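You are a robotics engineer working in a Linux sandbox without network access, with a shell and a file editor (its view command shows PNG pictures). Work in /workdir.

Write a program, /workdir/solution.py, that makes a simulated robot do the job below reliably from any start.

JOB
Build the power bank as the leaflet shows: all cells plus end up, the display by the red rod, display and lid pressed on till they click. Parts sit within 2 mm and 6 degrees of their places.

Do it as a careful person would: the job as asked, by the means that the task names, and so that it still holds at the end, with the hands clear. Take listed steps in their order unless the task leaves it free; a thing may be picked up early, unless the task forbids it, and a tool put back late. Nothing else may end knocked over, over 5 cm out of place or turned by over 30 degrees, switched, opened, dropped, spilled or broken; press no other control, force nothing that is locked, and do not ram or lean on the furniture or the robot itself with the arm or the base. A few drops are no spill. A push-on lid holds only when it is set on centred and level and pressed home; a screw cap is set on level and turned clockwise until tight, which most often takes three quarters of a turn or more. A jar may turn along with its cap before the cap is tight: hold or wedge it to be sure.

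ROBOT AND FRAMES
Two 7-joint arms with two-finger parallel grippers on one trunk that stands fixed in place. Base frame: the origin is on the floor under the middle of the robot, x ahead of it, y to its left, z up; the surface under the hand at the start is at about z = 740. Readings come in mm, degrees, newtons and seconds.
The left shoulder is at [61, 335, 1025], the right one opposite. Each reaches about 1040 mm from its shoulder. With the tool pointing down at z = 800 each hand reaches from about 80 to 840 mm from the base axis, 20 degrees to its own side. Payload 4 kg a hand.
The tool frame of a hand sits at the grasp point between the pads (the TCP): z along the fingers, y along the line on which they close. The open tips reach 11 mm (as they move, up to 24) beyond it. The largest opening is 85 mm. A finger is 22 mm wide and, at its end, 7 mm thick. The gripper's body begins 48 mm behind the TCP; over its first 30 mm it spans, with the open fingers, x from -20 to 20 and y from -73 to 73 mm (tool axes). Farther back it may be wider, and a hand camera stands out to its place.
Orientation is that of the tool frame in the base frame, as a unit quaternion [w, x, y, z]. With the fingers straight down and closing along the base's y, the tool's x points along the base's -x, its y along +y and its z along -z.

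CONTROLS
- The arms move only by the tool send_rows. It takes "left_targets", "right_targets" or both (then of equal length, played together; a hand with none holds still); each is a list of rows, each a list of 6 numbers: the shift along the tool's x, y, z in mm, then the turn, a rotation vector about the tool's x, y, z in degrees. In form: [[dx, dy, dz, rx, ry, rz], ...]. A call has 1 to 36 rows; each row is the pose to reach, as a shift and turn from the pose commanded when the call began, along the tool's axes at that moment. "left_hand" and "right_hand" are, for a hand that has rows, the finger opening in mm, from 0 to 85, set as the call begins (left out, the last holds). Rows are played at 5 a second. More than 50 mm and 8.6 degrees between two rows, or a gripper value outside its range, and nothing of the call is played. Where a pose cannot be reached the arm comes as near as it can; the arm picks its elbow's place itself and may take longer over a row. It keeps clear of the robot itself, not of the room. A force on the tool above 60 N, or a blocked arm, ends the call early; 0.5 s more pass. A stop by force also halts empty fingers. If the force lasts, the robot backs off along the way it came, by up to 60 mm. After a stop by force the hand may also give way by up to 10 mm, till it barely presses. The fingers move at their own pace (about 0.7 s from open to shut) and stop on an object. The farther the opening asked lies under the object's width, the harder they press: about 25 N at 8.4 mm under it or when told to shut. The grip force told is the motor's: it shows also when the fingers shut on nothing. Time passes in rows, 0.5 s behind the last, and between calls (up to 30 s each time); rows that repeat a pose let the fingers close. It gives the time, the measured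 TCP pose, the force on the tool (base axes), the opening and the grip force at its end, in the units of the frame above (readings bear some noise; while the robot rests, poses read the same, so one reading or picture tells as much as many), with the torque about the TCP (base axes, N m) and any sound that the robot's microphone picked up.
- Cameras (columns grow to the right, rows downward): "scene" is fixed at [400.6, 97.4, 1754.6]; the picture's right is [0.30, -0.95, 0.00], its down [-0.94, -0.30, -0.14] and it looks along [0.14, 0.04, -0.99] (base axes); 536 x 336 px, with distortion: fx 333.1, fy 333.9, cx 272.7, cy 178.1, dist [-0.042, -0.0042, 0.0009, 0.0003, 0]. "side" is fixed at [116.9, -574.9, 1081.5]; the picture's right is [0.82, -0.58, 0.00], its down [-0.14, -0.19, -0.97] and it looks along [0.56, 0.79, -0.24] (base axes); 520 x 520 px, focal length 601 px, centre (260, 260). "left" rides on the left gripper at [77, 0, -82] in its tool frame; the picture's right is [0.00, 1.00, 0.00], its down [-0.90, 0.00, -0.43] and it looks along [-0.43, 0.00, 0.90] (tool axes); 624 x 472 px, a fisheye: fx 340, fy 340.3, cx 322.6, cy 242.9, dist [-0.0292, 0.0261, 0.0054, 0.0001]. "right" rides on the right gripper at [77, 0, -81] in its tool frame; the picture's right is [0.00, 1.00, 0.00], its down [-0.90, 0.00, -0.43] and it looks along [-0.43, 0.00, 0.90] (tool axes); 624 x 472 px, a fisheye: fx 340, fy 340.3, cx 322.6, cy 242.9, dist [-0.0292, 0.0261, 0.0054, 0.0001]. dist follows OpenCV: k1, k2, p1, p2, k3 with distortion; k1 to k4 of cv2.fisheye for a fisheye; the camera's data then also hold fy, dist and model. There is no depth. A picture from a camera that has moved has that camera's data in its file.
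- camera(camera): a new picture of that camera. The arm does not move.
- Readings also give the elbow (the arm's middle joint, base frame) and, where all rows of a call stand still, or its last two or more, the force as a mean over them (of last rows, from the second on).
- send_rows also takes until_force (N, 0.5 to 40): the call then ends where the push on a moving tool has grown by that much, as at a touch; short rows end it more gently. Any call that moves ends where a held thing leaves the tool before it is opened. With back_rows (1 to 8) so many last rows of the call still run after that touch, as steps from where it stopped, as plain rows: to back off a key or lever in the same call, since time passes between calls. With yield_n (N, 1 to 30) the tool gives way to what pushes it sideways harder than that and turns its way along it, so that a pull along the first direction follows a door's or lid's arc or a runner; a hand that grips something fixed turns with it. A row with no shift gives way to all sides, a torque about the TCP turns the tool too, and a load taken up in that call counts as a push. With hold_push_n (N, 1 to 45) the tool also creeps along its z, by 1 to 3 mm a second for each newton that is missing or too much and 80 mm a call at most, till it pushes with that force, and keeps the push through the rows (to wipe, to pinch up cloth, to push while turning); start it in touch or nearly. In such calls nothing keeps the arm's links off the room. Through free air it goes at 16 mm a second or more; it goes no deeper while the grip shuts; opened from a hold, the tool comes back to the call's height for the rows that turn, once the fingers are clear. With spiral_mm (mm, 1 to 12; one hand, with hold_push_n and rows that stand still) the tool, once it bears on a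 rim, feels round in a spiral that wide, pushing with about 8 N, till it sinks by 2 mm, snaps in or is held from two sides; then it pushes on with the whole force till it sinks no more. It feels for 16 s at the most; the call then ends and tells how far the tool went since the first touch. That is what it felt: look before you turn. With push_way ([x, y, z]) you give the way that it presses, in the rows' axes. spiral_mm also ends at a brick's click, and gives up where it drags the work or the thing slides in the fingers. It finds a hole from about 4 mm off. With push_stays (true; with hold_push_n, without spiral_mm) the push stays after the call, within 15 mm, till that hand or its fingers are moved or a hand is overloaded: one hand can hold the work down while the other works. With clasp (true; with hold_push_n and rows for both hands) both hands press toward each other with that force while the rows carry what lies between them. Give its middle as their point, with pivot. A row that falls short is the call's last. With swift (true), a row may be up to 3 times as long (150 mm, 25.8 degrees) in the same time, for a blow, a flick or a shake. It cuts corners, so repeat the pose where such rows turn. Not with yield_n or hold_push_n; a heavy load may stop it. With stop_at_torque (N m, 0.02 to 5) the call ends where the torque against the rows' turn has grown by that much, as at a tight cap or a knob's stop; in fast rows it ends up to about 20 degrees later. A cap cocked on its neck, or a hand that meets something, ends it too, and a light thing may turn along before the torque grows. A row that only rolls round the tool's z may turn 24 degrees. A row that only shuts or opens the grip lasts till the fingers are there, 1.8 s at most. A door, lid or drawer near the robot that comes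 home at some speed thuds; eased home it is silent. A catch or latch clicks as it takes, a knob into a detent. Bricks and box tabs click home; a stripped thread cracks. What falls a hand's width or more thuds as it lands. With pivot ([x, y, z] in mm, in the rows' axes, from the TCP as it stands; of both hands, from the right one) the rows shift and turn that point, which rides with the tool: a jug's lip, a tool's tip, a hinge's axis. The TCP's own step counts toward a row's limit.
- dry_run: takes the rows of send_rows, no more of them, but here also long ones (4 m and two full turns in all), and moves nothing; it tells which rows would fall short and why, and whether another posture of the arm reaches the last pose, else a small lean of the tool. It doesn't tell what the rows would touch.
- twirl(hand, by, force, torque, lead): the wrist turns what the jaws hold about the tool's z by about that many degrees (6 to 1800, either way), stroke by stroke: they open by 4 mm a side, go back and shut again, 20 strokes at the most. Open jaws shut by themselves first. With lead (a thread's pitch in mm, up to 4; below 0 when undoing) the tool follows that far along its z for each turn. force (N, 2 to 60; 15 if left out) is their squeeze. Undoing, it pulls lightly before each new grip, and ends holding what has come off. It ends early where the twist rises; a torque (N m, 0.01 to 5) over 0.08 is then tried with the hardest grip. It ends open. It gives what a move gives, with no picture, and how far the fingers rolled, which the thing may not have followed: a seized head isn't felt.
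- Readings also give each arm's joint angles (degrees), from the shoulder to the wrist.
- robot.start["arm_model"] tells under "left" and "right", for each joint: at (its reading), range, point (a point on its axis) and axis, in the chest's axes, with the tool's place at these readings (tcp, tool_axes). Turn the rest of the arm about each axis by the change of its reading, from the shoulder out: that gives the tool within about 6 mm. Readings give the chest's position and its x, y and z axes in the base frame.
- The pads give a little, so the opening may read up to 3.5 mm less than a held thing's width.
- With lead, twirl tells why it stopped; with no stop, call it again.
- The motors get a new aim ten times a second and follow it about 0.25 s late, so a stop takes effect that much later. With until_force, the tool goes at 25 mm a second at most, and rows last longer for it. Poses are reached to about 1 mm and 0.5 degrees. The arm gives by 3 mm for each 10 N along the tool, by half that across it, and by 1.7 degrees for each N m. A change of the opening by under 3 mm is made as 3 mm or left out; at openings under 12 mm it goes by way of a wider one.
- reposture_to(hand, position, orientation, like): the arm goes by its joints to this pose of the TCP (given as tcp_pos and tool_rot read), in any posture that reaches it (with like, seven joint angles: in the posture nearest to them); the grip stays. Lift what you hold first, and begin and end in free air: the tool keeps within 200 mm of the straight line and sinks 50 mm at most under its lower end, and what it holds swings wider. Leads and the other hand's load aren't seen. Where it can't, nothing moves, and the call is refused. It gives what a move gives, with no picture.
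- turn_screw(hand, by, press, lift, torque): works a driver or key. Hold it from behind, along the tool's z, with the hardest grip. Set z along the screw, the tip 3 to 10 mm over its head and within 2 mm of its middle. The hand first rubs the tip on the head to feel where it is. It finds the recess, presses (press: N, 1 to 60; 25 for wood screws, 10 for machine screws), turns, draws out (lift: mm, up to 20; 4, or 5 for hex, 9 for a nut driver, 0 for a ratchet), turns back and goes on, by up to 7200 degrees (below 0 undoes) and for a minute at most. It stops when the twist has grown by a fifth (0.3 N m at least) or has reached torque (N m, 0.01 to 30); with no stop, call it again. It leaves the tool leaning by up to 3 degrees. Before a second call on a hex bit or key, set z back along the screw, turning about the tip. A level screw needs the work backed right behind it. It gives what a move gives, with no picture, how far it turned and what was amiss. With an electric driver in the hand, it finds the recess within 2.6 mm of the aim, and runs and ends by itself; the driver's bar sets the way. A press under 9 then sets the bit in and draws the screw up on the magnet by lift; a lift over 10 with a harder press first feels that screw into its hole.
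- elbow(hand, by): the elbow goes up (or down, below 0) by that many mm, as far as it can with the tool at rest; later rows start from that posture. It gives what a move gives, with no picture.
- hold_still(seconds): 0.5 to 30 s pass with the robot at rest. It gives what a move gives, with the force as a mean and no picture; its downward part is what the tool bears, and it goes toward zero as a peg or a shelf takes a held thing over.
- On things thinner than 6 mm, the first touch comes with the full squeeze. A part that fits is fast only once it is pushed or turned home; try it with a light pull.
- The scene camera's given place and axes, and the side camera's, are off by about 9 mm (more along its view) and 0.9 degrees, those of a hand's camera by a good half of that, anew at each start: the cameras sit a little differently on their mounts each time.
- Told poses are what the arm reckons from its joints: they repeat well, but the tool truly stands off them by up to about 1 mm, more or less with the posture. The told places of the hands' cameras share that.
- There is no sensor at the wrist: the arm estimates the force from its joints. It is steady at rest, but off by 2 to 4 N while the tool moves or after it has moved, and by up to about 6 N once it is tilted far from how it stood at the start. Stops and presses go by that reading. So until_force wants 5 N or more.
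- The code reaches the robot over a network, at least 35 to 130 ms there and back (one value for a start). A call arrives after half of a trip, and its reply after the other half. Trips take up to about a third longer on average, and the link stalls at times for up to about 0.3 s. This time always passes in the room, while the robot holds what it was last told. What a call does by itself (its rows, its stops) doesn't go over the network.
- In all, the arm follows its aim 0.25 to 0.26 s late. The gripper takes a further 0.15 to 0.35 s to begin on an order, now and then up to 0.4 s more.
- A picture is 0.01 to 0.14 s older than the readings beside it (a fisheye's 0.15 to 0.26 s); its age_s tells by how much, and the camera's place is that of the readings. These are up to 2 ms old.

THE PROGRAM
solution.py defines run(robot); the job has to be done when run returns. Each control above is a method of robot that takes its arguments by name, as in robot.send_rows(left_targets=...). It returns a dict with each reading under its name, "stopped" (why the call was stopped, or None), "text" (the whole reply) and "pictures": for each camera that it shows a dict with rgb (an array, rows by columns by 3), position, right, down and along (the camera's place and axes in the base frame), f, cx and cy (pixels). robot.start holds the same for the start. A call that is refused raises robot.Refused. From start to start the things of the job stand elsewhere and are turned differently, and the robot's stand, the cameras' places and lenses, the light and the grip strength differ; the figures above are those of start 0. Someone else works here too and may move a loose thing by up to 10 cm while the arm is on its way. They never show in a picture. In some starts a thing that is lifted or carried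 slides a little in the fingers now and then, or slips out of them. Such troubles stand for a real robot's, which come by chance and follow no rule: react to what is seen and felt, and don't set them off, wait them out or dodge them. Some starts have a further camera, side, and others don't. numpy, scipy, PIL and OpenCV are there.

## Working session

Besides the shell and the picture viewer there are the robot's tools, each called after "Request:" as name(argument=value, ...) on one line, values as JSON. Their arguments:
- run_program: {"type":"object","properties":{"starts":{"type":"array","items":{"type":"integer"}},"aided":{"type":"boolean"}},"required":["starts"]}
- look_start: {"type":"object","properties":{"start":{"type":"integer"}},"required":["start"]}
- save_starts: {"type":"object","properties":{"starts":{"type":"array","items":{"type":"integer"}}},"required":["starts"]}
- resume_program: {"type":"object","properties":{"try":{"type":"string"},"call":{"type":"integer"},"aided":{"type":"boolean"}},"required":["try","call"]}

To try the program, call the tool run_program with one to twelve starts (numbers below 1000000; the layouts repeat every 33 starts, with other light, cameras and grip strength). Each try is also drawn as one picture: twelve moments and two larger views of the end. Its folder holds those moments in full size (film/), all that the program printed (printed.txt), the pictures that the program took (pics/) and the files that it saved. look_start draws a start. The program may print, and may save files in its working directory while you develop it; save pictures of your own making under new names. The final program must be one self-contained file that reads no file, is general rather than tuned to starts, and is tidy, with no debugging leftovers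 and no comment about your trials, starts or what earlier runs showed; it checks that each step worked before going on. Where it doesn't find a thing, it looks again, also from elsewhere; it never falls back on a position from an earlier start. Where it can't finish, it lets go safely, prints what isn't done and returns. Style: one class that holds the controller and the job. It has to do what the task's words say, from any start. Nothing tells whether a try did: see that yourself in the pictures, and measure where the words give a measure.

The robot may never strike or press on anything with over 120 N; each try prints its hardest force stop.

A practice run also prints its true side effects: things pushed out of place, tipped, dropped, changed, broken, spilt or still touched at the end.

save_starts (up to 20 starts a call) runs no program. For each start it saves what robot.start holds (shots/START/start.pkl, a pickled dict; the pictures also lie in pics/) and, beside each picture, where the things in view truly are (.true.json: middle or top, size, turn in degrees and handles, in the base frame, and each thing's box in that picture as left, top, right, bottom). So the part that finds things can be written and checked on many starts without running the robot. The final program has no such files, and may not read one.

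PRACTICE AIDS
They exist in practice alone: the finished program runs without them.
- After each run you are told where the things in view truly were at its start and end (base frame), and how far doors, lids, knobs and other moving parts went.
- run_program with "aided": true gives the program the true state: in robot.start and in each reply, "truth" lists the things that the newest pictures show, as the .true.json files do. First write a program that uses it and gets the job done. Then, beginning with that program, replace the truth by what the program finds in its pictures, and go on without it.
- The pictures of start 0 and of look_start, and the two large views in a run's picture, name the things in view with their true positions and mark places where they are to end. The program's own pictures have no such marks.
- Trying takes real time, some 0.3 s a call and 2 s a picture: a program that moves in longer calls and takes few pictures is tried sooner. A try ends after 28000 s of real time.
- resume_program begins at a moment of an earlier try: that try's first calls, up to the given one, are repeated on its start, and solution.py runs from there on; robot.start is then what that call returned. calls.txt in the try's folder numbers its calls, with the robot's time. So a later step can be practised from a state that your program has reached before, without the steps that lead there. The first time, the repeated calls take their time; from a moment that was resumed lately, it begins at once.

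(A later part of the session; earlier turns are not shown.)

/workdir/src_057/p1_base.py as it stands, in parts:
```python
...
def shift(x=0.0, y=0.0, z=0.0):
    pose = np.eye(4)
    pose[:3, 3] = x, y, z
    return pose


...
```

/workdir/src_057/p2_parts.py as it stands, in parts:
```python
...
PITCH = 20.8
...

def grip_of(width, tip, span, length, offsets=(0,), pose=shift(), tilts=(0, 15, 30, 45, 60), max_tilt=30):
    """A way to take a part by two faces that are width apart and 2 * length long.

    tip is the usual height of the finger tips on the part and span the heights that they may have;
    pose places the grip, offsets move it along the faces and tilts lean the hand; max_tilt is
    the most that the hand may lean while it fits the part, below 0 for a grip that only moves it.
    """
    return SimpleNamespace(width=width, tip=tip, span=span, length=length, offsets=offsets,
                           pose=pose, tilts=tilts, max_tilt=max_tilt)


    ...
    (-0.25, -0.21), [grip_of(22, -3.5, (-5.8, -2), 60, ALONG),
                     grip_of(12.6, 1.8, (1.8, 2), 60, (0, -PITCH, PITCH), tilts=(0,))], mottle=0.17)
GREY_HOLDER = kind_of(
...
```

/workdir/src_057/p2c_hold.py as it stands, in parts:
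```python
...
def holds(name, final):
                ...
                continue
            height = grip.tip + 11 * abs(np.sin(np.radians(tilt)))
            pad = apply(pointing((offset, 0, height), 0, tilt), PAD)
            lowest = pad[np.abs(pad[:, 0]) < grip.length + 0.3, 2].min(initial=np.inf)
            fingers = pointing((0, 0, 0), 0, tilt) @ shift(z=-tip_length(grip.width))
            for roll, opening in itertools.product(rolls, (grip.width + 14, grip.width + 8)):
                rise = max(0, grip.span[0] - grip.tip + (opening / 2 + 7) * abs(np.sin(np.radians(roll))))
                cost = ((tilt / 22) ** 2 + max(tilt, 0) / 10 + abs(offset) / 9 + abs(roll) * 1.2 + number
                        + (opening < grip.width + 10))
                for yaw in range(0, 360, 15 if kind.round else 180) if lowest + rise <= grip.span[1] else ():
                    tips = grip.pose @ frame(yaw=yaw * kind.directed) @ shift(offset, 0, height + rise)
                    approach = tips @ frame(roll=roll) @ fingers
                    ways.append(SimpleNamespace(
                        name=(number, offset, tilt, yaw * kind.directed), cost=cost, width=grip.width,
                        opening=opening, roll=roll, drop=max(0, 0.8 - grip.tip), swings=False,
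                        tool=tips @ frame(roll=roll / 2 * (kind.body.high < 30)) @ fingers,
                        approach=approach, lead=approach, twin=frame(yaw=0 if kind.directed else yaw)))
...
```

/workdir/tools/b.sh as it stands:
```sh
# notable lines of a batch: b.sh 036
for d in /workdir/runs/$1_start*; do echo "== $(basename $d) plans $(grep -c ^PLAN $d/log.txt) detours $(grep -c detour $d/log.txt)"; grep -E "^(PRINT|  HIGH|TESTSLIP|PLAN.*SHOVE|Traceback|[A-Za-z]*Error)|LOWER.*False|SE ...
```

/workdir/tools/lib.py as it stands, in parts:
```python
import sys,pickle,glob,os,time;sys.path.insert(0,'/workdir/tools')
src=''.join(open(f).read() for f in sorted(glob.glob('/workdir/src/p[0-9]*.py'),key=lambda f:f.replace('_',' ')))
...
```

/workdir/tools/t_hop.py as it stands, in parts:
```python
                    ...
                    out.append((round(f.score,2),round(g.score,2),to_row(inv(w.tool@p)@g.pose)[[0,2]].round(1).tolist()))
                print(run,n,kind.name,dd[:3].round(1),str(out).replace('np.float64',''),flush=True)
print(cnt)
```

```bash
cd /workdir; for f in $(grep -l "('spring board', '[a-z]*', (1," runs/0[3-5]*_start*/log.txt); do r=$(echo $f | cut -d/ -f2); [ ${r:0:3} -lt 36 ] && continue; echo "== $r"; grep -E "^(PLAN 0|PRINT.*(spring|stopped)|  REVIEW spring|  HAND spring|  SEATED spring|TESTSLIP)|left the tool" $f | sed 's/np.float64//g;s/STOP stopped in row.*measured one/LEFT/' | cut -c1-150 | awk '/SEATED/{print;exit}{print}' | head -14; done
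```

```text
== 036_start347
PLAN 0 spring board call 62 ('spring board', 'right', (1, 0, 0, 0), 0, 'cost 1.1', 'direct') 0s
  REVIEW spring board True [215.11 110.06  -3.46   0.16  -0.04  -0.  ] sc 0.63 st 0.01
  HAND spring board [-0.04 -0.01  0.47  0.02 -0.05 -0.07] 
  HAND spring board [ 0.03  0.07  0.16  0.01 -0.46  0.06] 
  SEATED spring board True
== 037_start357
PLAN 0 spring board call 62 ('spring board', 'right', (0, 0, -15, 0), 0, 'cost 1.0', 'direct') 0s
  REVIEW spring board True [214.93 110.31  -3.37   0.09  -0.08  -0.  ] sc 0.67 st 0.03
  HAND spring board [-0.49 -0.04  0.27 -0.   -0.09 -0.31] 
TESTSLIP spring board travel call 78 [42. 50.] [(array([168.,  89.,  -8.]), -1.0, 0)]
PRINT Setback: the spring board was let fall
PLAN 0 spring board call 106 ('spring board', 'left', (1, -20.8, 0, 0), 0, 'cost 3.3', 'direct') 0s
  REVIEW spring board True [167.07  88.54 -10.64  -0.99   0.06  -0.01] sc 0.66 st 0.01
  HAND spring board [-0.04 -0.1   0.45 -0.01 -0.39 -0.02] 
  HAND spring board [ 0.24 -0.04 -0.02 -0.03 -0.24 -0.11] 
  SEATED spring board True
== 038_start347
PLAN 0 spring board call 62 ('spring board', 'right', (1, 0, 0, 0), 0, 'cost 1.2', 'direct') 0s
  REVIEW spring board True [214.95 109.98  -3.56   0.08   0.02  -0.01] sc 0.61 st 0.00
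  HAND spring board [-0.1   0.05  0.39  0.04 -0.15 -0.17] 
  mv r call 76 t 148 [ 52.93  71.78 135.83 179.9 ] e [-51.88  15.08 -18.85]  LEFT F [-1.2, 0.5, -0.6] o 0.0 thud load None
PRINT Setback: the spring board slipped out of the fingers
PLAN 0 spring board call 104 ('spring board', 'left', (1, 0, 0, 0), 0, 'cost 1.0', 'direct') 0s
  REVIEW spring board True [121.42  88.74 -10.52  -0.01   0.     0.  ] sc 0.66 st 0.02
  HAND spring board [ 0.03 -0.    0.41  0.03 -0.07 -0.12] 
  HAND spring board [-0.01 -0.07  0.07  0.01 -0.   -0.08] 
  SEATED spring board True
== 041_start432
PLAN 0 spring board call 62 ('spring board', 'right', (0, 0, 0, 0), 0, 'cost 0.0', 'direct') 0s
  REVIEW spring board True [215.19 109.65  -3.42   0.02  -0.1    0.01] sc 0.68 st 0.00
  HAND spring board [ 0.28 -0.04  0.34 -0.07 -0.27  0.07] 
TESTSLIP spring board call 79 [-1. 55.] z70 [(array([-3., 57., -9.]), -1.0, 0)]
PRINT Setback: the spring board was let fall
PLAN 0 spring board call 107 ('spring board', 'left', (1, 0, 0, 0), 0, 'cost 1.0', 'direct') 0s
  REVIEW spring board True [ -2.27  57.67 -10.79  -0.81  -0.17  -0.31] sc 0.74 st 0.00
  HAND spring board [ 0.43 -0.02  0.61  0.   -0.2   0.02] 
  HAND spring board [ 0.02 -0.01  0.12  0.02  0.06  0.  ] 
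  SEATED spring board True
== 041_start435
PLAN 0 spring board call 62 ('spring board', 'right', (0, 0, 0, 0), 0, 'cost 0.0', 'direct') 0s
  REVIEW spring board True [214.81 109.92  -3.55   0.09  -0.01   0.  ] sc 0.65 st 0.02
  HAND spring board [ 0.07 -0.08  0.1   0.04 -0.04  0.11] 
TESTSLIP spring board call 79 [-0. 55.] z37 [(array([-2., 59., -8.]), 4.0, 4)]
PRINT Setback: the spring board was let fall
PLAN 0 spring board call 107 ('spring board', 'left', (1, 0, 0, 0), 0, 'cost 1.1', 'direct') 0s
  REVIEW spring board True [ -2.36  58.78 -10.01   4.06  -0.17  -3.74] sc 0.73 st 0.01
  HAND spring board [-0.15 -0.08  0.34 -0.01  0.07 -0.19] 
  HAND spring board [ 0.01 -0.04  0.14  0.01  0.07 -0.01] 
  SEATED spring board True
== 041_start438
PLAN 0 spring board call 62 ('spring board', 'right', (0, 18, -15, 0), 0, 'cost 3.0', 'direct') 0s
  REVIEW spring board True [214.77 109.95  -3.48   0.07  -0.05   0.  ] sc 0.75 st 0.06
  HAND spring board [ 0.29 -0.05  0.21 -0.02 -0.13 -0.07] 
TESTSLIP spring board call 78 [79. 69.] z28 [(array([105.,  82.,  -8.]), -2.0, 0)]
PRINT Setback: the spring board was let fall
PLAN 0 spring board call 106 ('spring board', 'left', (1, 0, 0, 0), 0, 'cost 1.0', 'direct') 0s
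  REVIEW spring board True [103.11  81.74 -10.52 177.87  -0.03  -0.01] sc 0.81 st 0.04
  HAND spring board [ 0.41 -0.04  0.25 -0.07 -0.06 -0.15] 
  mv l call 120 t 231 [ 31.1   63.07 139.69 124.75] e [ 0.08 -0.2   0.61]  LEFT F [0.2, 0.9, 2.1] o 2.8 thud load None
PRINT Setback: the spring board slipped out of the fingers
PLAN 0 spring board call 148 ('spring board', 'left', (1, 0, 0, 0), 0, 'cost 2.0', 'direct') 0s
  REVIEW spring board True [ 33.09  67.32  -4.25 130.35   3.8    0.43] sc 0.80 st 0.03
  HAND spring board [-0.06 -0.09  0.08 -0.02 -0.67  0.05] 
  HAND spring board [ 0.07 -0.16 -0.22 -0.1  -0.48 -0.22] 
== 041_start444
PLAN 0 spring board call 61 ('spring board', 'right', (0, 0, 0, 0), 0, 'cost 0.0', 'direct') 0s
  REVIEW spring board True [214.8  110.13  -3.63   0.01   0.01  -0.21] sc 0.66 st 0.01
  HAND spring board [-0.14 -0.06  0.55 -0.04 -0.17 -0.08] 
TESTSLIP spring board call 77 [-1. 55.] z64 [(array([25., 63., -9.]), 0.0, 0)]
PRINT Setback: the spring board was let fall
PLAN 0 spring board call 105 ('spring board', 'left', (1, 0, 0, 0), 0, 'cost 1.0', 'direct') 0s
  REVIEW spring board True [ 23.82  62.86 -10.74   0.1    0.11   0.02] sc 0.71 st 0.00
  mv l call 114 t 229 [ 24.15  62.66  18.55 179.93] e [-0.28 -0.19 -3.  ]  LEFT F [-0.8, 0.3, -0.8] o 10.4  load None
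PRINT Setback: the left arm was stopped on its way
PLAN 0 spring board call 142 ('spring board', 'right', (1, 0, 0, 0), 0, 'cost 1.0', 'direct') 0s
  REVIEW spring board True [ 23.84  65.25 -10.47  -0.19   0.01  -0.35] sc 0.87 st 0.02
  HAND spring board [-0.32 -0.1   0.58 -0.07  0.06  0.01] 
  HAND spring board [-0.05  0.    0.14 -0.04  0.06  0.01] 
  SEATED spring board True
== 041_start450
PLAN 0 spring board call 62 ('spring board', 'right', (0, 0, 0, 0), 0, 'cost 0.0', 'direct') 0s
  REVIEW spring board True [214.46 109.49  -3.66   0.02   0.12   0.01] sc 0.65 st 0.01
  HAND spring board [-0.15 -0.07  0.31 -0.02 -0.37  0.07] 
TESTSLIP spring board call 79 [ 0. 55.] z38 [(array([ 0., 59., -7.]), 0.0, 5)]
PRINT Setback: the spring board was let fall
PLAN 0 spring board call 107 ('spring board', 'left', (1, 20.8, 0, 0), 0, 'cost 6.7', 'direct') 0s
  REVIEW spring board True [ 0.57 56.94 -9.22  0.13 -0.5   5.33] sc 0.77 st 0.03
  HAND spring board [ 0.33  0.1  -0.4   0.01 -0.35 -0.14] 
  HAND spring board [-0.02  0.03 -0.08  0.   -0.11  0.05] 
  SEATED spring board True
== 041_start453
PLAN 0 spring board call 62 ('spring board', 'right', (0, 0, -15, 0), 0, 'cost 1.0', 'direct') 0s
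  REVIEW spring board True [214.61 110.02  -3.49   0.    -0.02   0.02] sc 0.68 st 0.01
  HAND spring board [-0.35 -0.01  0.29  0.   -0.23 -0.09] 
TESTSLIP spring board call 78 [78. 73.] z35 [(array([118.,  87.,  -7.]), -2.0, 0)]
PRINT Setback: the spring board was let fall
PLAN 0 spring board call 106 ('spring board', 'left', (1, -20.8, 0, 0), 0, 'cost 3.3', 'direct') 0s
  REVIEW spring board True [116.85  85.45 -10.99 178.28   0.03  -0.14] sc 0.66 st 0.03
  HAND spring board [-0.01 -0.01  0.87 -0.02 -0.64  0.14] 
  HAND spring board [ 0.08 -0.12 -0.37 -0.02  0.42 -0.13] 
  SEATED spring board True
== 047_start479
PLAN 0 spring board call 62 ('spring board', 'right', (1, 0, 0, 0), 0, 'cost 1.1', 'direct') 0s
  REVIEW spring board True [214.82 110.13  -3.43   0.02  -0.1   -0.21] sc 0.70 st 0.01
  HAND spring board [-0.07  0.11  0.08  0.04 -0.05  0.01] 
  mv r call 76 t 146 [139.96 129.01  56.54 179.82] e [-106.44   44.33  -14.08]  LEFT F [0.9, 0.1, 0.4] o 0.0  load None
PRINT Setback: the spring board slipped out of the fingers
PLAN 0 spring board call 104 ('SHOVE', 'spring board', 'right', array([-37.99,   0.77,  -0.2 ]), array([ 236.56,  130.05,   19.87,   -1.14,   19.7 , -
  REVIEW spring board True [151.96 131.54 -10.13 178.85   0.35  -0.04] sc 0.77 st 0.03
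PLAN 0 spring board call 120 ('SHOVE', 'spring board', 'right', array([-38.  ,   0.37,  -0.01]), array([ 233.93,  130.19,   19.64,  179.43,  -19.98, -
  REVIEW spring board True [150.56 131.28  -9.94  -0.68  -0.01  -0.01] sc 0.68 st 0.10
PLAN 0 spring board call 135 ('SHOVE', 'spring board', 'left', array([37.97,  1.46,  0.01]), array([  57.26,  124.74,   19.56, -177.79,   20.02, -179.
  REVIEW spring board True [142.11 127.93 -10.42   2.32  -0.14   0.02] sc 0.65 st 0.04
PLAN 0 spring board call 152 ('SHOVE', 'spring board', 'left', array([-37.98,  -1.24,  -0.06]), array([222.41, 121.87,  19.59,  91.9 , -19.99, 179.91]
  REVIEW spring board True [146.81 127.37 -10.51   1.94   0.03   0.03] sc 0.62 st 0.13
PLAN 0 spring board call 167 ('SHOVE', 'spring board', 'right', array([-37.98,  -1.32,  -0.19]), array([221.61, 130.24,  17.45,   1.99,  -0.29, 179.94
== 047_start482
PLAN 0 spring board call 62 ('spring board', 'right', (0, 0, 0, 0), 0, 'cost 0.0', 'direct') 0s
  REVIEW spring board True [214.53 110.08  -3.07   0.05  -0.04  -0.05] sc 0.66 st 0.01
  HAND spring board [-0.19 -0.09  0.48 -0.02 -0.09 -0.15] 
  mv r call 76 t 151 [  44.43   96.4    45.09 -179.59] e [-11.71  10.86  -2.69]  LEFT F [-0.7, 3.2, 0.7] o 10.8  load None
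PRINT Setback: the spring board slipped out of the fingers
PLAN 0 spring board call 104 ('spring board', 'left', (1, -20.8, 0, 0), 0, 'cost 4.3', 'direct') 0s
  REVIEW spring board True [ 52.57 112.13  -9.87  -0.64   0.09   3.26] sc 0.64 st 0.03
  HAND spring board [-0.01  0.02  0.45 -0.03 -0.46  0.2 ] 
  HAND spring board [ 0.2   0.07  0.09  0.01 -0.21  0.04] 
  SEATED spring board True
== 057_start512
PLAN 0 spring board call 62 ('spring board', 'right', (1, 0, 0, 0), 0, 'cost 1.1', 'direct') 0s
  REVIEW spring board True [214.76 109.94  -3.43  -0.04  -0.07   0.02] sc 0.64 st 0.00
  mv r call 71 t 138 [214.86 111.84  25.95 179.96] e [-0.13  1.91 -3.08]  LEFT F [-0.4, 0.3, 1.5] o 10.7  load None
PRINT Setback: the right arm was stopped on its way
PLAN 0 spring board call 99 ('spring board', 'right', (1, 0, 0, 0), 0, 'cost 1.6', 'direct') 0s
  REVIEW spring board True [214.94 109.8   -3.36  -0.01   0.04  -0.16] sc 0.77 st 0.04
  HAND spring board [-0.09 -0.16  0.53 -0.13 -0.28 -0.03] 
  mv r call 113 t 208 [215.26 110.34  37.65   0.12] e [ 0.3  -0.47  0.28]  LEFT F [-1.1, 0.7, -0.9] o 0.9  load None
PRINT Setback: the spring board slipped out of the fingers
PLAN 0 spring board call 141 ('SHOVE', 'spring board', 'left', array([97.98,  2.16,  0.  ]), array([138.75,  87.55,  18.67,  91.26, -26.51, 179.41])) 
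  REVIEW spring board True [213.88 100.69  -4.36   0.93  -0.68  26.08] sc 0.73 st 0.04
PLAN 0 spring board call 156 ('SHOVE', 'spring board', 'right', array([98.  , -0.34, -0.  ]), array([ 141.45,   94.23,   24.5 ,   89.81,   -6.66, -179
  REVIEW spring board True [217.09  99.53  -5.82  -0.09  -0.36  25.78] sc 0.71 st 0.04
PLAN 0 spring board call 172 ('SHOVE', 'spring board', 'right', array([98.  , -0.65, -0.  ]), array([ 142.81,   93.78,   24.45,   89.8 ,   -5.64, -179
```

```bash
cd /workdir; cat > /tmp/e1.py <<'E'
import sys; sys.path.insert(0,'/workdir/tools'); from ed import *
rep('''def grip_of(width, tip, span, length, offsets=(0,), pose=shift(), tilts=(0, 15, 30, 45, 60), max_tilt=30):''',
    '''def grip_of(width, tip, span, length, offsets=(0,), pose=shift(), tilts=(0, 15, 30, 45, 60), max_tilt=30, cost=0):''')
rep('''    the most that the hand may lean while it fits the part, below 0 for a grip that only moves it.
''','''    the most that the hand may lean while it fits the part, below 0 for a grip that only moves it;
    cost marks a grip that holds poorly.
''')
rep('''                           pose=pose, tilts=tilts, max_tilt=max_tilt)''','''                           pose=pose, tilts=tilts, max_tilt=max_tilt, cost=cost)''')
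rep('''(0, -PITCH, PITCH), tilts=(0,))], mottle=0.17)''','''(0, -PITCH, PITCH), tilts=(0,), cost=6.5)], mottle=0.17)''')
rep('''                        + (opening < grip.width + 10))''','''                        + grip.cost + (opening < grip.width + 10))''')
E
python3 /tmp/e1.py; bash tools/mk.sh; cat tools/pl.py; cat src/p1_base.py
```

```text
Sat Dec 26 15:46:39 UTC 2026
from lib import *
KIND={s.kind.name:s.kind for s in STEPS}
FLIP=int(os.environ.get('FLIP',0))
def world(s):
    st=pickle.load(open(f'/workdir/shots/{s}/start.pkl','rb'))
    B=PowerBankBuilder(SimpleNamespace(start=st));T=things(s)
    c=[t for t in T if t['name']=='black end cap'][0]['centre'];J=frame((*c[:2],756.5),-90)
    for h in B.arms: B.rebase(h,J)
    for t in T:
        if t['name'] in NAMES:
            k=KIND[NAMES[t['name']]];rest=k.rests[1 if t['tilt']>60 else 0];h=(13.3 if k is CONTROL_BOARD else k.body.high)
            G=[g for g in settled(inv(J)@frame(t["centre"],t["yaw"]),rest.foot,[])]
            g=min(G,key=lambda g:abs(lean(g)-(t['tilt'] if rest.upright else 0))+abs(apply(J@g@rest.pose,(0,0,h/2))[2]-t['centre'][2]))
            B.loose.append(SimpleNamespace(kind=k,rest=rest,pose=g@frame(yaw=FLIP*(not rest.upright))@rest.pose,spot=g@frame(yaw=FLIP*(not rest.upright)),t=t,views=[]))
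            if rest.upright and abs(lean(g)-t['tilt'])>2.5: print('  settle',s,k.name,t['tilt'],[round(lean(g),1) for g in G])
    return B
def d(p):
    if p.push is not None: return 'SHOVE'+p.hand[0]+str(p.push.round())+str(show(p.part.pose@p.hold.approach).round())
    if p.hold.swings: return '*'+p.hand[0]+str(p.hold.name)
    n,o,t,y=p.hold.name;r=p.hold.roll
    return ('*' if p.moved else '')+p.hand[0]+"'"*n+(f"t{t}" if t else '')+(f"o{o}" if o else '')+(f"r{r}" if r else '')
if __name__=='__main__':
  for s in map(int,sys.argv[1:]):
    B=world(s);out=[];t0=time.time()
    for step in STEPS:
        txt=''
        for k in range(4):
            q=B.choose(step)
            if not q: txt+='NONE:'+step.kind.name;p=[p for p in B.loose if p.kind is step.kind][0];break
            p=q.part;B.hand=q.hand;txt+=('' if p.kind is step.kind else p.kind.name)+d(q)
            if not q.moved: break
            vars(p).update(vars(q.moved));txt+='>'
        out.append(txt);B.loose=[o for o in B.loose if o is not p];B.built.append(step)
    print(s,' '.join(out[:2]),'|',' '.join(out[2:8]),'|',' '.join(out[8:]),f'{time.time()-t0:.0f}s',flush=True)
"""Builds the power bank of the leaflet, part by part, guided by the hand cameras.

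Poses are 4 x 4 matrices in mm. A part's frame has its origin in the middle of its
underside, z up and +x toward the end that belongs at the red rod.
"""
import functools
import itertools
from types import SimpleNamespace

import cv2
import numpy as np
from numpy.linalg import inv, norm
from scipy.ndimage import gaussian_filter, label, map_coordinates, maximum_filter1d
from scipy.optimize import least_squares, linprog
from scipy.spatial.transform import Rotation


# ---------------------------------------------------------------- poses

def frame(xyz=(0, 0, 0), yaw=0.0, pitch=0.0, roll=0.0):
    pose = np.eye(4)
    pose[:3, :3] = Rotation.from_euler("ZYX", [yaw, pitch, roll], degrees=True).as_matrix()
    pose[:3, 3] = xyz
    return pose


def shift(x=0.0, y=0.0, z=0.0):
    pose = np.eye(4)
    pose[:3, 3] = x, y, z
    return pose


def from_row(row):
    """Pose of a shift and a rotation vector in degrees."""
    pose = shift(*row[:3])
    pose[:3, :3] = cv2.Rodrigues(np.radians(np.asarray(row[3:], float)))[0]
    return pose


def to_row(pose):
    return np.r_[pose[:3, 3], Rotation.from_matrix(pose[:3, :3]).as_rotvec(degrees=True)]


def apply(pose, points):
    return np.asarray(points, float) @ pose[:3, :3].T + pose[:3, 3]


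def heading(pose):
    """Direction of a frame's x axis seen from above, robust to any lean of that axis."""
    return np.degrees(np.arctan2(-pose[0, 1], pose[1, 1]))


def lean(pose):
    return np.degrees(np.arccos(np.clip(abs(pose[2, 2]), 0, 1)))


def wrap(angle):
    return (angle + 180) % 360 - 180


def pointing(xyz, yaw, tilt=0.0, roll=0.0):
    """Tool pose with the camera looking toward yaw and the fingers tilted that way."""
    return frame(xyz, yaw, -tilt, roll) @ np.diag([-1.0, 1.0, -1.0, 1.0])


# ---------------------------------------------------------------- the gripper

MOUNT = frame((77, 0, -81.5), pitch=-25.5) @ frame(yaw=90)
WRIST = 309.5
UPPER_ARM, FOREARM, REACH = 420.8, 314.3, 718
BENCH = 740


def tip_length(opening):
    """How far the finger tips stand beyond the TCP."""
    return -33 + np.sqrt(57.5 ** 2 - (opening / 2 - 5.7) ** 2)


def hand_boxes(opening):
    """Boxes (low corner, high corner) round the camera, the body and both fingers, in the tool frame."""
    half, tip = opening / 2, tip_length(opening)
    knuckle = 63 + 0.25 * half
    boxes = [((45, -25, -115), (102, 25, -66)), ((-45, -45, -200), (45, 45, -78)),
             ((-20, -knuckle, -100), (20, knuckle, tip - 80)), ((-20, -40, -80), (20, 40, -48))]
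    for width, outer, back, front in ((11, half + 7.5, 16, 0), (11, half + 14, 38, 16), (20, half + 33, 55, 38),
                                      (20, (half + 35 + knuckle) / 2, 68, 55), (20, knuckle - 4, 80, 68)):
        boxes.append(((-width, half, tip - back), (width, outer, tip - front)))
        boxes.append(((-width, -outer, tip - back), (width, -half, tip - front)))
    return np.array(boxes, float)


# ---------------------------------------------------------------- shapes

def slab(x, half_x, half_y, radius, low, high, edges=""):
    """A prism with rounded corners. Letters of edges: t top outline, b bottom outline,
    s upright silhouette, h rim of a hole, o hides what lies behind it."""
    return SimpleNamespace(x=x, half=np.array([half_x, half_y], float), radius=radius,
                           low=low, high=high, edges=edges)


def disc(x, radius, low, high, edges=""):
    return slab(x, radius, radius, radius, low, high, edges)


def outline(prism, spacing=1.5):
    """Points and outward normals round a prism, seen from above."""
    straight = prism.half - prism.radius
    count = max(2, int(np.ceil(2 * prism.radius / spacing)))
    points, normals = [], []
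    for quarter, signs in enumerate(((1, 1), (-1, 1), (-1, -1), (1, -1))):
        angles = np.pi / 2 * (quarter + (np.arange(count) + 0.5) / count)
        arc = np.c_[np.cos(angles), np.sin(angles)]
        along = quarter % 2
        steps = int(2 * straight[along] / spacing)
        normal = np.eye(2)[1 - along] * signs[1 - along]
        side = np.tile(normal * prism.half, (steps, 1))
        side[:, along] = straight[along] * (2 * (np.arange(steps) + 0.5) / max(steps, 1) - 1)
        points += [straight * signs + prism.radius * arc, side]
        normals += [arc, np.tile(normal, (steps, 1))]
    return np.vstack(points) + (prism.x, 0), np.vstack(normals)


def shape(*prisms):
    """Samples the level edges of the prisms once."""
    rows = []
    for index, prism in enumerate(prisms):
        points, normals = outline(prism)
        for letter, z, up in (("t", prism.high, 1), ("h", prism.high, 1), ("b", prism.low, -1)):
            if letter in prism.edges:
                rows.append(np.c_[points, np.full(len(points), z), normals,
                                  np.tile([up, letter != "h", index], (len(points), 1))])
    rows = np.vstack(rows)
    return SimpleNamespace(prisms=prisms, points=rows[:, :3], normals=rows[:, 3:5],
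                           up=rows[:, 5], solid=rows[:, 6] > 0, owner=rows[:, 7])


def box_of(prism):
    return np.array([(prism.x - prism.half[0], -prism.half[1], prism.low),
                     (prism.x + prism.half[0], prism.half[1], prism.high)])


def free_share(starts, ends, boxes):
    """The share of each way from start to end that lies before the boxes; 1 where it misses them."""
    way = ends - starts
    way[np.abs(way) < 1e-9] = 1e-9
    first, second = ((np.reshape(boxes, (-1, 2, 3))[:, corner, None] - starts) / way for corner in (0, 1))
    enter, leave = np.minimum(first, second).max(2), np.maximum(first, second).min(2)
    return np.where((enter < leave) & (leave > 0), enter, 1).min(0, initial=1)


def visible_edges(model, eye):
    """Points, tangents and prism numbers of the edges that an eye in the part's frame sees."""
    facing = np.sum(model.normals * (eye[:2] - model.points[:, :2]), 1) > 0
    seen = (facing & model.solid) | (model.up * (eye[2] - model.points[:, 2]) > 0)
    points, owners = [model.points[seen]], [model.owner[seen]]
    tangents = [np.c_[-model.normals[seen, 1], model.normals[seen, 0], np.zeros(seen.sum())]]
    for index, prism in enumerate(model.prisms):
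        if "s" not in prism.edges:
            continue
        heights = np.arange(prism.low + 0.75, prism.high, 1.5)
        for sx, sy, side in itertools.product((1, -1), repeat=3):
            centre = (prism.half - prism.radius) * (sx, sy) + (prism.x, 0)
            dx, dy = eye[:2] - centre
            ratio = prism.radius / max(np.hypot(dx, dy), 1e-6)
            angle = np.arctan2(dy, dx) + side * np.arccos(min(ratio, 1))
            normal = np.array([np.cos(angle), np.sin(angle)])
            if ratio < 1 and normal[0] * sx > 0 and normal[1] * sy > 0:
                points.append(np.c_[np.tile(centre + prism.radius * normal, (len(heights), 1)), heights])
                tangents.append(np.tile([0, 0, 1.0], (len(heights), 1)))
                owners.append(np.full(len(heights), index))
    points, tangents, owners = np.vstack(points), np.vstack(tangents), np.concatenate(owners)
    seen = np.ones(len(points), bool)
    for index, prism in enumerate(model.prisms):
        if "o" in prism.edges:
            seen &= (owners == index) | (free_share(points, eye, box_of(prism) + [[0.15], [-0.15]]) == 1)
    return points[seen], tangents[seen], owners[seen]


# ---------------------------------------------------------------- edge fitting

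def project(view, points):
    """Pixels of points in the camera's frame (a fisheye)."""
    fx, fy, cx, cy, k1, k2, k3, k4 = view.lens
    radius = np.hypot(points[..., 0], points[..., 1]) + 1e-9
    angle = np.arctan2(radius, points[..., 2])
    square = angle * angle
    scale = angle * (1 + square * (k1 + square * (k2 + square * (k3 + square * k4)))) / radius
    return np.stack([fx * points[..., 0] * scale + cx, fy * points[..., 1] * scale + cy], -1)


def in_sight(view, points, blockers=()):
    """Which base-frame points lie in the picture, clear of the hand and of (pose, box) blockers."""
    pixels = project(view, apply(inv(view.camera), points))
    rows, columns = view.image.shape[:2]
    seen = ((pixels > 6) & (pixels < (columns - 7, rows - 7))).all(1)
    for pose, boxes in ((view.tool, view.hand_boxes), *blockers):
        back = inv(pose)
        seen[seen] = free_share(apply(back, points[seen]), apply(back, view.camera[:3, 3]), boxes) == 1
    return seen


def nearest_edge(image, pixels, normals, reach):
    """Offset along each normal to the likeliest edge within reach, and that edge's contrast."""
    steps = np.arange(-reach - 1, reach + 1.01, 0.5)
    across = normals[:, ::-1] * (-1, 1)
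    profile = 0
    for side in (-1, 0, 1):
        at = ((pixels + side * across)[:, None] + steps[:, None] * normals[:, None]).astype(np.float32)
        profile = profile + cv2.remap(image, at, None, cv2.INTER_CUBIC, borderMode=cv2.BORDER_REPLICATE) / 3
    slope, steps = norm(profile[:, 2:] - profile[:, :-2], axis=2), steps[2:-2]
    before, middle, after = slope[:, :-2], slope[:, 1:-1], slope[:, 2:]
    merit = ((middle >= before) & (middle > after)) * np.sqrt(middle) * np.exp(-(steps / reach) ** 2)
    best = np.arange(len(pixels)), merit.argmax(1)
    bend = np.minimum(before[best] - 2 * middle[best] + after[best], -1e-6)
    offsets = steps[best[1]] + 0.5 * np.clip(0.5 * (before[best] - after[best]) / bend, -0.5, 0.5)
    return offsets, np.where(merit[best] > 0, middle[best], 0)


def match(view, model, pose, reach, blockers):
    """Pairs the model's visible edge points with edges in the picture."""
    to_camera = inv(view.camera) @ pose
    points, tangents, owners = visible_edges(model, inv(to_camera)[:3, 3])
    seen = in_sight(view, apply(pose, points), blockers)
    if seen.sum() < 4:
        return None
    points, tangents = points[seen], tangents[seen]
    pixels = project(view, apply(to_camera, points))
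    along = project(view, apply(to_camera, points + 0.1 * tangents)) - pixels
    normals = along[:, ::-1] * (1, -1) / (norm(along, axis=1, keepdims=True) + 1e-12)
    offsets, contrast = nearest_edge(view.image, pixels, normals, reach)
    pull = np.stack([np.sum((project(view, apply(to_camera, points + 0.01 * axis)) - pixels) * normals, 1)
                     for axis in np.eye(3)], 1) / 0.01
    return SimpleNamespace(view=view, points=points, owners=owners[seen], pixels=pixels, normals=normals,
                           offsets=offsets, contrast=contrast, weights=np.clip(contrast / 25, 0, 1) ** 2,
                           jacobian=np.c_[pull, np.radians(np.cross(points, pull))])


def fit(views, model, guess, spread, reaches=(4, 3, 3, 2, 2), blockers=(), pivot=(0, 0, 0), start=None):
    """Draws a model onto the edges in the views, beginning at the guess or at a start near it.

    spread tells how far the guess may be off at the pivot, as a row in the part's frame. The
    result has the pose and its score: the share of visible edge points that lie on an edge.
    """
    lever = np.eye(6)
    lever[:3, 3:] = np.radians(np.cross(pivot, np.eye(3)))
    stiffness = lever.T @ np.diag(1 / np.square(np.asarray(spread, float))) @ lever
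    pose = guess if start is None else start
    for reach in reaches:
        matches = [m for m in (match(view, model, pose, reach, blockers) for view in views) if m]
        if not matches:
            return SimpleNamespace(pose=guess, score=0.0, matches=[])
        jacobian, offsets, weights, contrast = (
            np.concatenate([getattr(m, name) for m in matches])
            for name in ("jacobian", "offsets", "weights", "contrast"))
        strayed, step = to_row(inv(guess) @ pose), np.zeros(6)
        for scale in reach / np.array([2, 3, 5, 6]):
            trust = weights / (1 + ((offsets - jacobian @ step) / scale) ** 2) ** 2
            step = np.linalg.solve(jacobian.T @ (jacobian * trust[:, None]) + stiffness,
                                   jacobian.T @ (trust * offsets) - stiffness @ strayed)
        pose = pose @ from_row(step)
    on_edge = np.exp(-((offsets - jacobian @ step) / 0.8) ** 2) * np.clip(contrast / 12, 0, 1)
    return SimpleNamespace(pose=pose, score=on_edge.mean(), matches=matches, guess=guess, spread=spread)


def improved(found, views, model, hops, blockers=()):
    """Hops a fit off look-alike edges for as long as that raises its score."""
    while found.score > 0.3:
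        other = max((fit(views, model, found.guess, found.spread, (3, 2, 2), blockers,
                         start=found.pose @ shift(*(sign * np.array(hop))))
                     for hop in hops for sign in (1, -1)), key=lambda other: other.score)
        if other.score < found.score + 0.02:
            break
        found = other
    return found
```

```bash
cd /workdir; cat src/p1b_search.py src/p2b_find.py
```

```text
# ---------------------------------------------------------------- searching from above

def tint(colours):
    """Red and blue against green, as shares of the brightness."""
    return (colours[..., ::2] - colours[..., 1:2]) / (colours.sum(-1, keepdims=True) + 30)


def overhead(views, centre, half, step):
    """The views laid onto the level of centre and blended: edge directions and tint for each cell."""
    xs, ys = (centre[k] + step * np.arange(-int(half[k] / step), int(half[k] / step) + 1) for k in (0, 1))
    grid = np.stack(np.broadcast_arrays(xs[None], ys[:, None], centre[2]), -1)
    total, weights = 0, 0
    for view in views:
        coarse = grid[::4, ::4]
        rays = view.camera[:3, 3] - coarse
        weight = np.clip(rays[..., 2] / norm(rays, axis=-1) - 0.55, 0, 1) ** 2
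        weight *= in_sight(view, coarse.reshape(-1, 3)).reshape(weight.shape)
        if not weight.any():
            continue
        weight = cv2.resize(cv2.erode(weight, np.ones((3, 3))), grid.shape[1::-1])[..., None]
        pixels = project(view, apply(inv(view.camera), grid)).astype(np.float32)
        colours = cv2.remap(cv2.GaussianBlur(view.image, (0, 0), 0.45 * step), pixels, None, cv2.INTER_LINEAR)
        dx, dy = (cv2.Sobel(np.log(colours + 25), cv2.CV_32F, k, 1 - k) / 8 for k in (1, 0))
        direction = np.stack([dx * dx - dy * dy, 2 * dx * dy], -1).sum(2)
        direction /= (dx * dx + dy * dy).sum(2, keepdims=True) + 0.06 ** 2
        total, weights = total + weight * np.dstack([direction, tint(colours)]), weights + weight
    blend = np.zeros((len(ys), len(xs), 4)) + total / (weights + 1e-3)
    return SimpleNamespace(grid=grid, step=step, maps=cv2.GaussianBlur(blend.astype(np.float32), (0, 0), 0.7))


def scan(plan, points, normals, yaws):
    """How well an outline fits the plan's edges at each cell, at its best yaw, and that yaw."""
    size = int(norm(points, axis=1).max() / plan.step) + 2
    padded = np.pad(plan.maps[..., :2], ((size, size), (size, size), (0, 0)))
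    best, best_yaw = np.full(plan.grid.shape[:2], -1.0), np.zeros(plan.grid.shape[:2])
    for yaw in yaws:
        turn = frame(yaw=yaw)[:2, :2]
        cells = np.rint(points @ turn.T / plan.step).astype(int) + size
        angles = 2 * (np.arctan2(normals[:, 1], normals[:, 0]) + np.radians(yaw))
        kernel = np.zeros((2 * size + 1, 2 * size + 1, 2), np.float32)
        np.add.at(kernel, (cells[:, 1], cells[:, 0]), np.c_[np.cos(angles), np.sin(angles)] / len(points))
        score = cv2.matchTemplate(padded, kernel, cv2.TM_CCORR)
        best_yaw[score > best] = yaw
        best = np.maximum(best, score)
    return best, best_yaw


def peaks(plan, score, yaws, count, apart):
    """The best places of a scan that lie apart, as (score, pose)."""
    score, found = score.copy(), []
    for _ in range(count):
        cell = np.unravel_index(score.argmax(), score.shape)
        found.append((score[cell], frame(plan.grid[cell], yaws[cell])))
        cv2.circle(score, (int(cell[1]), int(cell[0])), int(apart / plan.step), -1, -1)
    return found


def colours_at(views, points):
    """Colours of base-frame points in the views that show them."""
    samples = [np.empty((0, 3))]
    for view in views:
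        shown = points[in_sight(view, points)]
        columns, rows = np.rint(project(view, apply(inv(view.camera), shown))).astype(int).T
        samples.append(view.image[rows, columns])
    return np.vstack(samples)


def tint_at(views, points):
    samples = colours_at(views, points)
    return tint(np.median(samples, 0)) if len(samples) else np.zeros(2)


# ---------------------------------------------------------------- recognising parts

def nearest_views(views, point, count=3):
    showing = [view for view in views if in_sight(view, point[None], SCREENS)[0]]
    return sorted(showing, key=lambda view: norm(view.camera[:3, 3] - point))[:count]


def off_tint(tints, colour):
    """How far tints are from a colour, which glare may have paled."""
    share = np.clip(tints @ colour / (colour @ colour), 0.55, 1)
    return norm(tints - share[..., None] * colour, axis=-1)


def off_colour(views, kind, pose):
    inside = itertools.product(*[np.linspace(low, high, count + 2)[1:-1]
                                 for low, high, count in zip(*box_of(kind.body), (15, 5, 3))])
    return off_tint(tint_at(views, apply(pose, list(inside))), kind.colour)


def shades(view, points):
    """Brightness at a grid of base-frame points."""
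    pixels = project(view, apply(inv(view.camera), points)).astype(np.float32)
    return cv2.remap(view.image, pixels, None, cv2.INTER_LINEAR).sum(-1)


def cell_reversed(views, pose, blockers):
    """Whether the nearest view of an end has a cell the other way round: only the plus end has a button.

    A standing cell is judged from close by only, as it will be seen so before it is taken.
    """
    face = np.array([(r * np.cos(angle), r * np.sin(angle), 1)
                     for r in (1.2, 2.4, 3.2, 4, 4.8) for angle in np.arange(16) * np.pi / 8])
    for view in views:
        eye = apply(inv(pose), view.camera[:3, 3])
        end = 65 * (eye[2] > 32)
        points = apply(pose, face * (1, 1, end))
        seen = in_sight(view, points, [(shift(), MAT_BOXES), *blockers])
        distance = norm(eye - (0, 0, end))
        if abs(eye[2] - end) > 0.4 * distance and seen.mean() > 0.5 and (distance < 220 or lean(pose) > 45):
            shade = shades(view, points[None, seen])[0]
            pattern = shade - face[seen] @ np.linalg.lstsq(face[seen], shade, rcond=None)[0]
            return (pattern.std() > 0.06 * shade.mean()) != (end > 0)
    return False


def display_reversed(views, pose):
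    """Whether the battery sign on the display's face fits the views better the other way round."""
    grid = np.stack([*np.meshgrid(np.linspace(-16, 16, 129), np.linspace(-7, 7, 57)), np.full((57, 129), 8)], -1)
    marks = [(1, prism) for prism in DISPLAY.model.prisms[2:]] + [(-1, slab(-1.2, 9.9, 3.8, 0, 0, 8))]
    sign = sum(weight * (np.abs(grid[..., :2] - (prism.x, 0)) < prism.half).all(-1) for weight, prism in marks)
    sign = cv2.GaussianBlur(sign.astype(np.float32), (0, 0), 2)[5:-5, 12:-12]
    forward, backward = (sum(cv2.matchTemplate(shades(view, apply(pose, grid)), way, cv2.TM_CCOEFF_NORMED).max()
                             for view in views) for way in (sign, sign[:, ::-1].copy()))
    return backward > forward


def looks_reversed(views, kind, pose, blockers):
    """Whether a part whose outline tells nothing of its ends lies the other way round."""
    views = nearest_views(views, apply(pose, box_of(kind.body).mean(0)), len(views))
    if kind is CELL:
        return cell_reversed(views, pose, blockers)
    return kind is DISPLAY and display_reversed(views[:3], pose)


def examine(views, kind, rest, spot, things, blockers=SCREENS, earlier=()):
    """The part that rests about at a spot among the things, tried at each turn that may look alike."""
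    axes = np.abs(rest.pose[:3, :3].T)
    stubby = kind is BUTTON and not rest.upright
    hops = [axes @ (1.5, 0, 0), axes @ (0, 1.5, 0)] + [(PITCH, 0, 0)] * kind.repeating

    def best_of(grounds):
        fits = [fit(views, kind.model, ground @ rest.pose,
                    np.r_[axes @ (3, 3, 1.2), axes @ (4, 1.5, 3)] if lean(ground) > 0.5 else
                    np.r_[axes @ (3, 3, 0.4), axes @ (0.5, 0.3, 12 if stubby else 3)],
                    (6, 4, 3, 3, 2, 2), blockers) for ground in grounds]
        return improved(max(fits, key=lambda found: found.score), views, kind.model, hops, blockers)

    turns = range(0, 360, 30 if stubby and not earlier else 180 if kind.directed else 360)
    grounds = [ground for turn in turns for ground in settled(spot @ frame(yaw=turn), rest.foot, things)]
    best = best_of(grounds + [spot] * bool(earlier or lean(spot) > 0.5))
    seen_in = [*views, *earlier]
    if looks_reversed(seen_in, kind, best.pose, blockers):
        pose = best.pose @ (frame((0, 0, 65), roll=180) if kind is CELL else frame(yaw=180))
        rest = min(kind.rests, key=lambda other: abs(other.pose[2, 2] - pose[2, 2]))
        best = best_of([pose @ inv(rest.pose)])
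    stain = off_colour(views, kind, best.pose)
    return SimpleNamespace(kind=kind, rest=rest, spot=best.pose @ inv(rest.pose), pose=best.pose, views=seen_in,
                           score=best.score, stain=stain, shows=best.score > 0.38 and stain < kind.mottle)


def placed(kind, rest, spot):
    return SimpleNamespace(kind=kind, rest=rest, spot=spot, pose=spot @ rest.pose, views=[], score=1)


def on_look_alike(spot):
    """Whether a spot lies on a fixture whose edges can pass for a part's."""
    column = np.array([((-3, -3, TABLE), (3, 3, 15))])
    return clearance(shift(*spot[:2, 3]), column, solids(LOOK_ALIKES)) < 0


def search(views, kind, rest, centre, half, things, raised):
    """Places in a region at which the views may show a part, each with its merit; if raised, on top of things."""
    points, tangents, _ = visible_edges(kind.model, apply(inv(rest.pose), (0, 0, 1e4)))
    points, tangents = apply(rest.pose, points), tangents @ rest.pose[:3, :3].T
    level = np.median(points[:, 2])
    keep = (np.abs(points[:, 2] - level) < 4) & (np.abs(tangents[:, 2]) < 0.5)
    length = np.ptp(points[:, 0])
    yaws = [0] if kind.round and rest.upright else range(0, 180, int(550 / max(length, 50)))
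    found = []
    for floor in (MAT + 9, MAT + 18) if raised else (MAT, MAT + 7 if length > 100 and level < 5 else TABLE):
        plan = overhead(views, (*centre, floor - 1 + level), half, 2 if length > 100 else 1.5)
        score, best_yaw = scan(plan, points[keep, :2], tangents[keep][:, [1, 0]] * (1, -1), yaws)
        if norm(kind.colour) > 0.15 and kind is not CELL:
            score -= 2 * np.clip(off_tint(cv2.blur(plan.maps[..., 2:], (5, 5)), kind.colour) - 0.07, 0, 0.1)
        best = [peak for peak in peaks(plan, score, best_yaw, 25, 12 + length / 5) if not on_look_alike(peak[1])]
        for strength, spot in best[:5 if length > 100 else 14]:
            near = nearest_views(views, spot[:3, 3])
            if strength > 0.15 and near:
                part = examine(near, kind, rest, spot, things)
                part.merit = part.score + strength - 3 * max(0, part.stain - 0.07)
                found += [part] if part.shows and not overlap(part, [STACK]) else []
    return found


def purple_share(views, grid):
    """For each point of a grid, the share of the views in which it has a cell's colour."""
    votes, count = 0, 0
    for view in views:
        purple = cv2.morphologyEx(np.uint8(off_tint(tint(view.image), CELL.colour) < 0.09),
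                                  cv2.MORPH_CLOSE, np.ones((7, 7)))
        floor = grid[:, :, :1]
        seen = in_sight(view, floor.reshape(-1, 3), SCREENS).reshape(floor.shape[:3])
        seen &= norm(floor - view.camera[:3, 3], axis=-1) < 480
        pixels = project(view, apply(inv(view.camera), grid))
        shown = map_coordinates(purple, np.moveaxis(pixels[..., ::-1], -1, 0), float, order=0, cval=-1)
        seen = seen & (shown >= 0)
        votes, count = votes + seen * shown, count + seen
    return votes / np.maximum(count, 2.5)


def search_slanted(views, centre, half, things, cells):
    """Cells at any slant, other than the known ones, where several views agree on their colour."""
    origin, step = np.r_[np.subtract(centre, half), TABLE], 4
    grid = origin + step * np.moveaxis(np.indices((half[0] // 2, half[1] // 2, 24)), 0, -1)
    share = purple_share(views, grid)
    for cell in cells:
        share[(np.abs(apply(inv(cell.pose), grid) - (0, 0, 32.5)) < (13, 13, 45)).all(-1)] = 0
    blobs, count = label(share > 0.6)
    share = gaussian_filter(share ** 2, 1)
    slants = [frame(yaw=yaw, pitch=pitch) for pitch in range(6, 91, 7) for yaw in range(0, 360, 10)]
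    axes = np.array([slant[:3, 2] for slant in slants])[:, None] * np.linspace(-28, 28, 7)[:, None]
    found = []
    for middles in (grid[blobs == number] for number in range(1, count + 1)):
        if len(middles) > 60:
            lines = middles[::len(middles) // 400 + 1, None, None] + axes
            strength = map_coordinates(share, np.moveaxis(lines - origin, -1, 0) / step, order=1).mean(-1)
            middle, slant = np.unravel_index((strength * (lines[:, :, 0, 2] < 20)).argmax(), strength.shape)
            guess = shift(*lines[middle, slant, 3]) @ slants[slant] @ shift(z=-32.5)
            near = nearest_views(views, lines[middle, slant, 3], 4)
            pose = max((fit(near, CELL.model, guess @ shift(z=z), (5, 5, 5, 8, 8, 0.1), (8, 6, 4, 3, 2, 2), SCREENS,
                            pivot=(0, 0, 32.5)) for z in (-6, 0, 6)), key=lambda other: other.score).pose
            rest = CELL.rests[int(lean(pose) > 45)]
            part = examine(near, CELL, rest, pose @ inv(rest.pose), things)
            part.merit = part.score + strength[middle, slant]
            found += [part] if part.shows and part.score > 0.5 else []
    return found


def bodies(part):
    return [(part.pose, prism) for prism in part.kind.solids]


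def corners_of(pose, box):
    return apply(pose, list(itertools.product(*box.T)))


def top_of(part):
    return max(corners_of(part.pose, box_of(prism))[:, 2].max() for prism in part.kind.solids)


def overlap(part, things):
    """Whether a finding claims the room of one of the things."""
    core = box_of(part.kind.body) + [[1], [-1]] * np.array([3, 3, -3])
    return clearance(part.pose, core[None], solids(things)) < -2
```

```bash
cd /workdir/tools; export OMP_NUM_THREADS=1 OPENBLAS_NUM_THREADS=1; (python3 pl.py $(seq 0 16) > /tmp/pa.txt 2>&1 &  python3 pl.py $(seq 17 32) > /tmp/pb.txt 2>&1; wait); cat /tmp/pa.txt /tmp/pb.txt
```

```text
0 r l | l l l l l l | l l *r't-15>l l l l 1s
1 r sleeve*l>l | l l l l l *l''>*lt-45>l | l l *rt-15>l l l l 29s
2 r l | l l l l l *l''>*lt-45>l | l l r r *lr-4>l l 8s
3 r lo-36 | l l l l l l | l l r r l l 0s
4 l lt-15o18 | l l l l l *l''>*lt-60>l | l l rt-15 l l l 5s
5 rt-15o18 sleeve*l>l | l l l l l lt-15 | l lt-15o11 *r't-15>l l l l 14s
6 r l | l l l l l l | l l r lt-15 l l 0s
7 rt-15 l | l l l l l lt-15 | l lt-15 *rt-15>l rt-15 l l 1s
8 r l | l l l l l r | l rt-30 r ro-6 *l(50, 0, 0)>l l 1s
9 rt-15o18 l | l l l l l l | lt-15o18 lt-15 *r't-15>l l l l 1s
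10 r l | l l l l l l | l *lt-45>l *rt-15>l r l l 3s
11 r l | l l l l l l | l lt-15 r rt-15 l l 0s
12 rt-15o18 lt-15o18 | l l l l l l | l *lo-11r-8>l *r't-15>l l *lr-4>l l 3s
13 r lo-36 | l l l r r r | l *rt-15r14>l rt-15 r lt-15 l 2s
14 r l | l l l l l r | l lt-30 r rt-15 l l 1s
15 r l | l l l l r r | l l ro8 r lt-15 l 1s
16 r l | l l l l l r | l l r r l l 0s
17 r lo-18 | l l l l l r | l l *rt-15>l r l l 1s
18 l l | l l l l l l | l rt-30 *rt-15>l l lt-15 l 1s
19 r l | l l l l l l | l l *rt-15>l l l l 1s
20 r l | l l l l l l | l l r r l l 0s
21 r l | l l l l l l | l l r l l l 0s
22 r lt-15 | l l l r r r | l lt-30 *r't-15>l lt-15 lt-15 l 2s
23 r l | l l l l r r | l l ro8 lt-15 l l 1s
24 rt-15 *lt-15o36>l | l l l l lt-15 lt-15 | l lt-15 *rt-15>l lt-15 l l 2s
25 r l | l l l l l l | l l *rt-15>l r l l 1s
26 rt-15o18 l | l l l l l l | l rt-30 *rt-15>l l *lr-8>l l 1s
27 rt-15 l | l l l l l l | l l rt-15 l l l 0s
28 rt-15o18 l | l l l l l l | l lt-30 *rt-15>l rt-15 l l 1s
29 rt-15o18 l | l l l l l *l''>*lt-45>l | l rt-30o11 *r>l lt-15 lt-15 l 22s
30 r lo36 | l l l l l l | l *rt-15>l r l l l 1s
31 rt-15o18 l | l l l l l l | l l *r't-15>l l *lt-15r-4>l l 1s
32 l l | l l l l l *l''>*lt-45>l | lt-15o18 l rt-15 *r''o6r4>*r't45o-2.5>l l l 19s
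```

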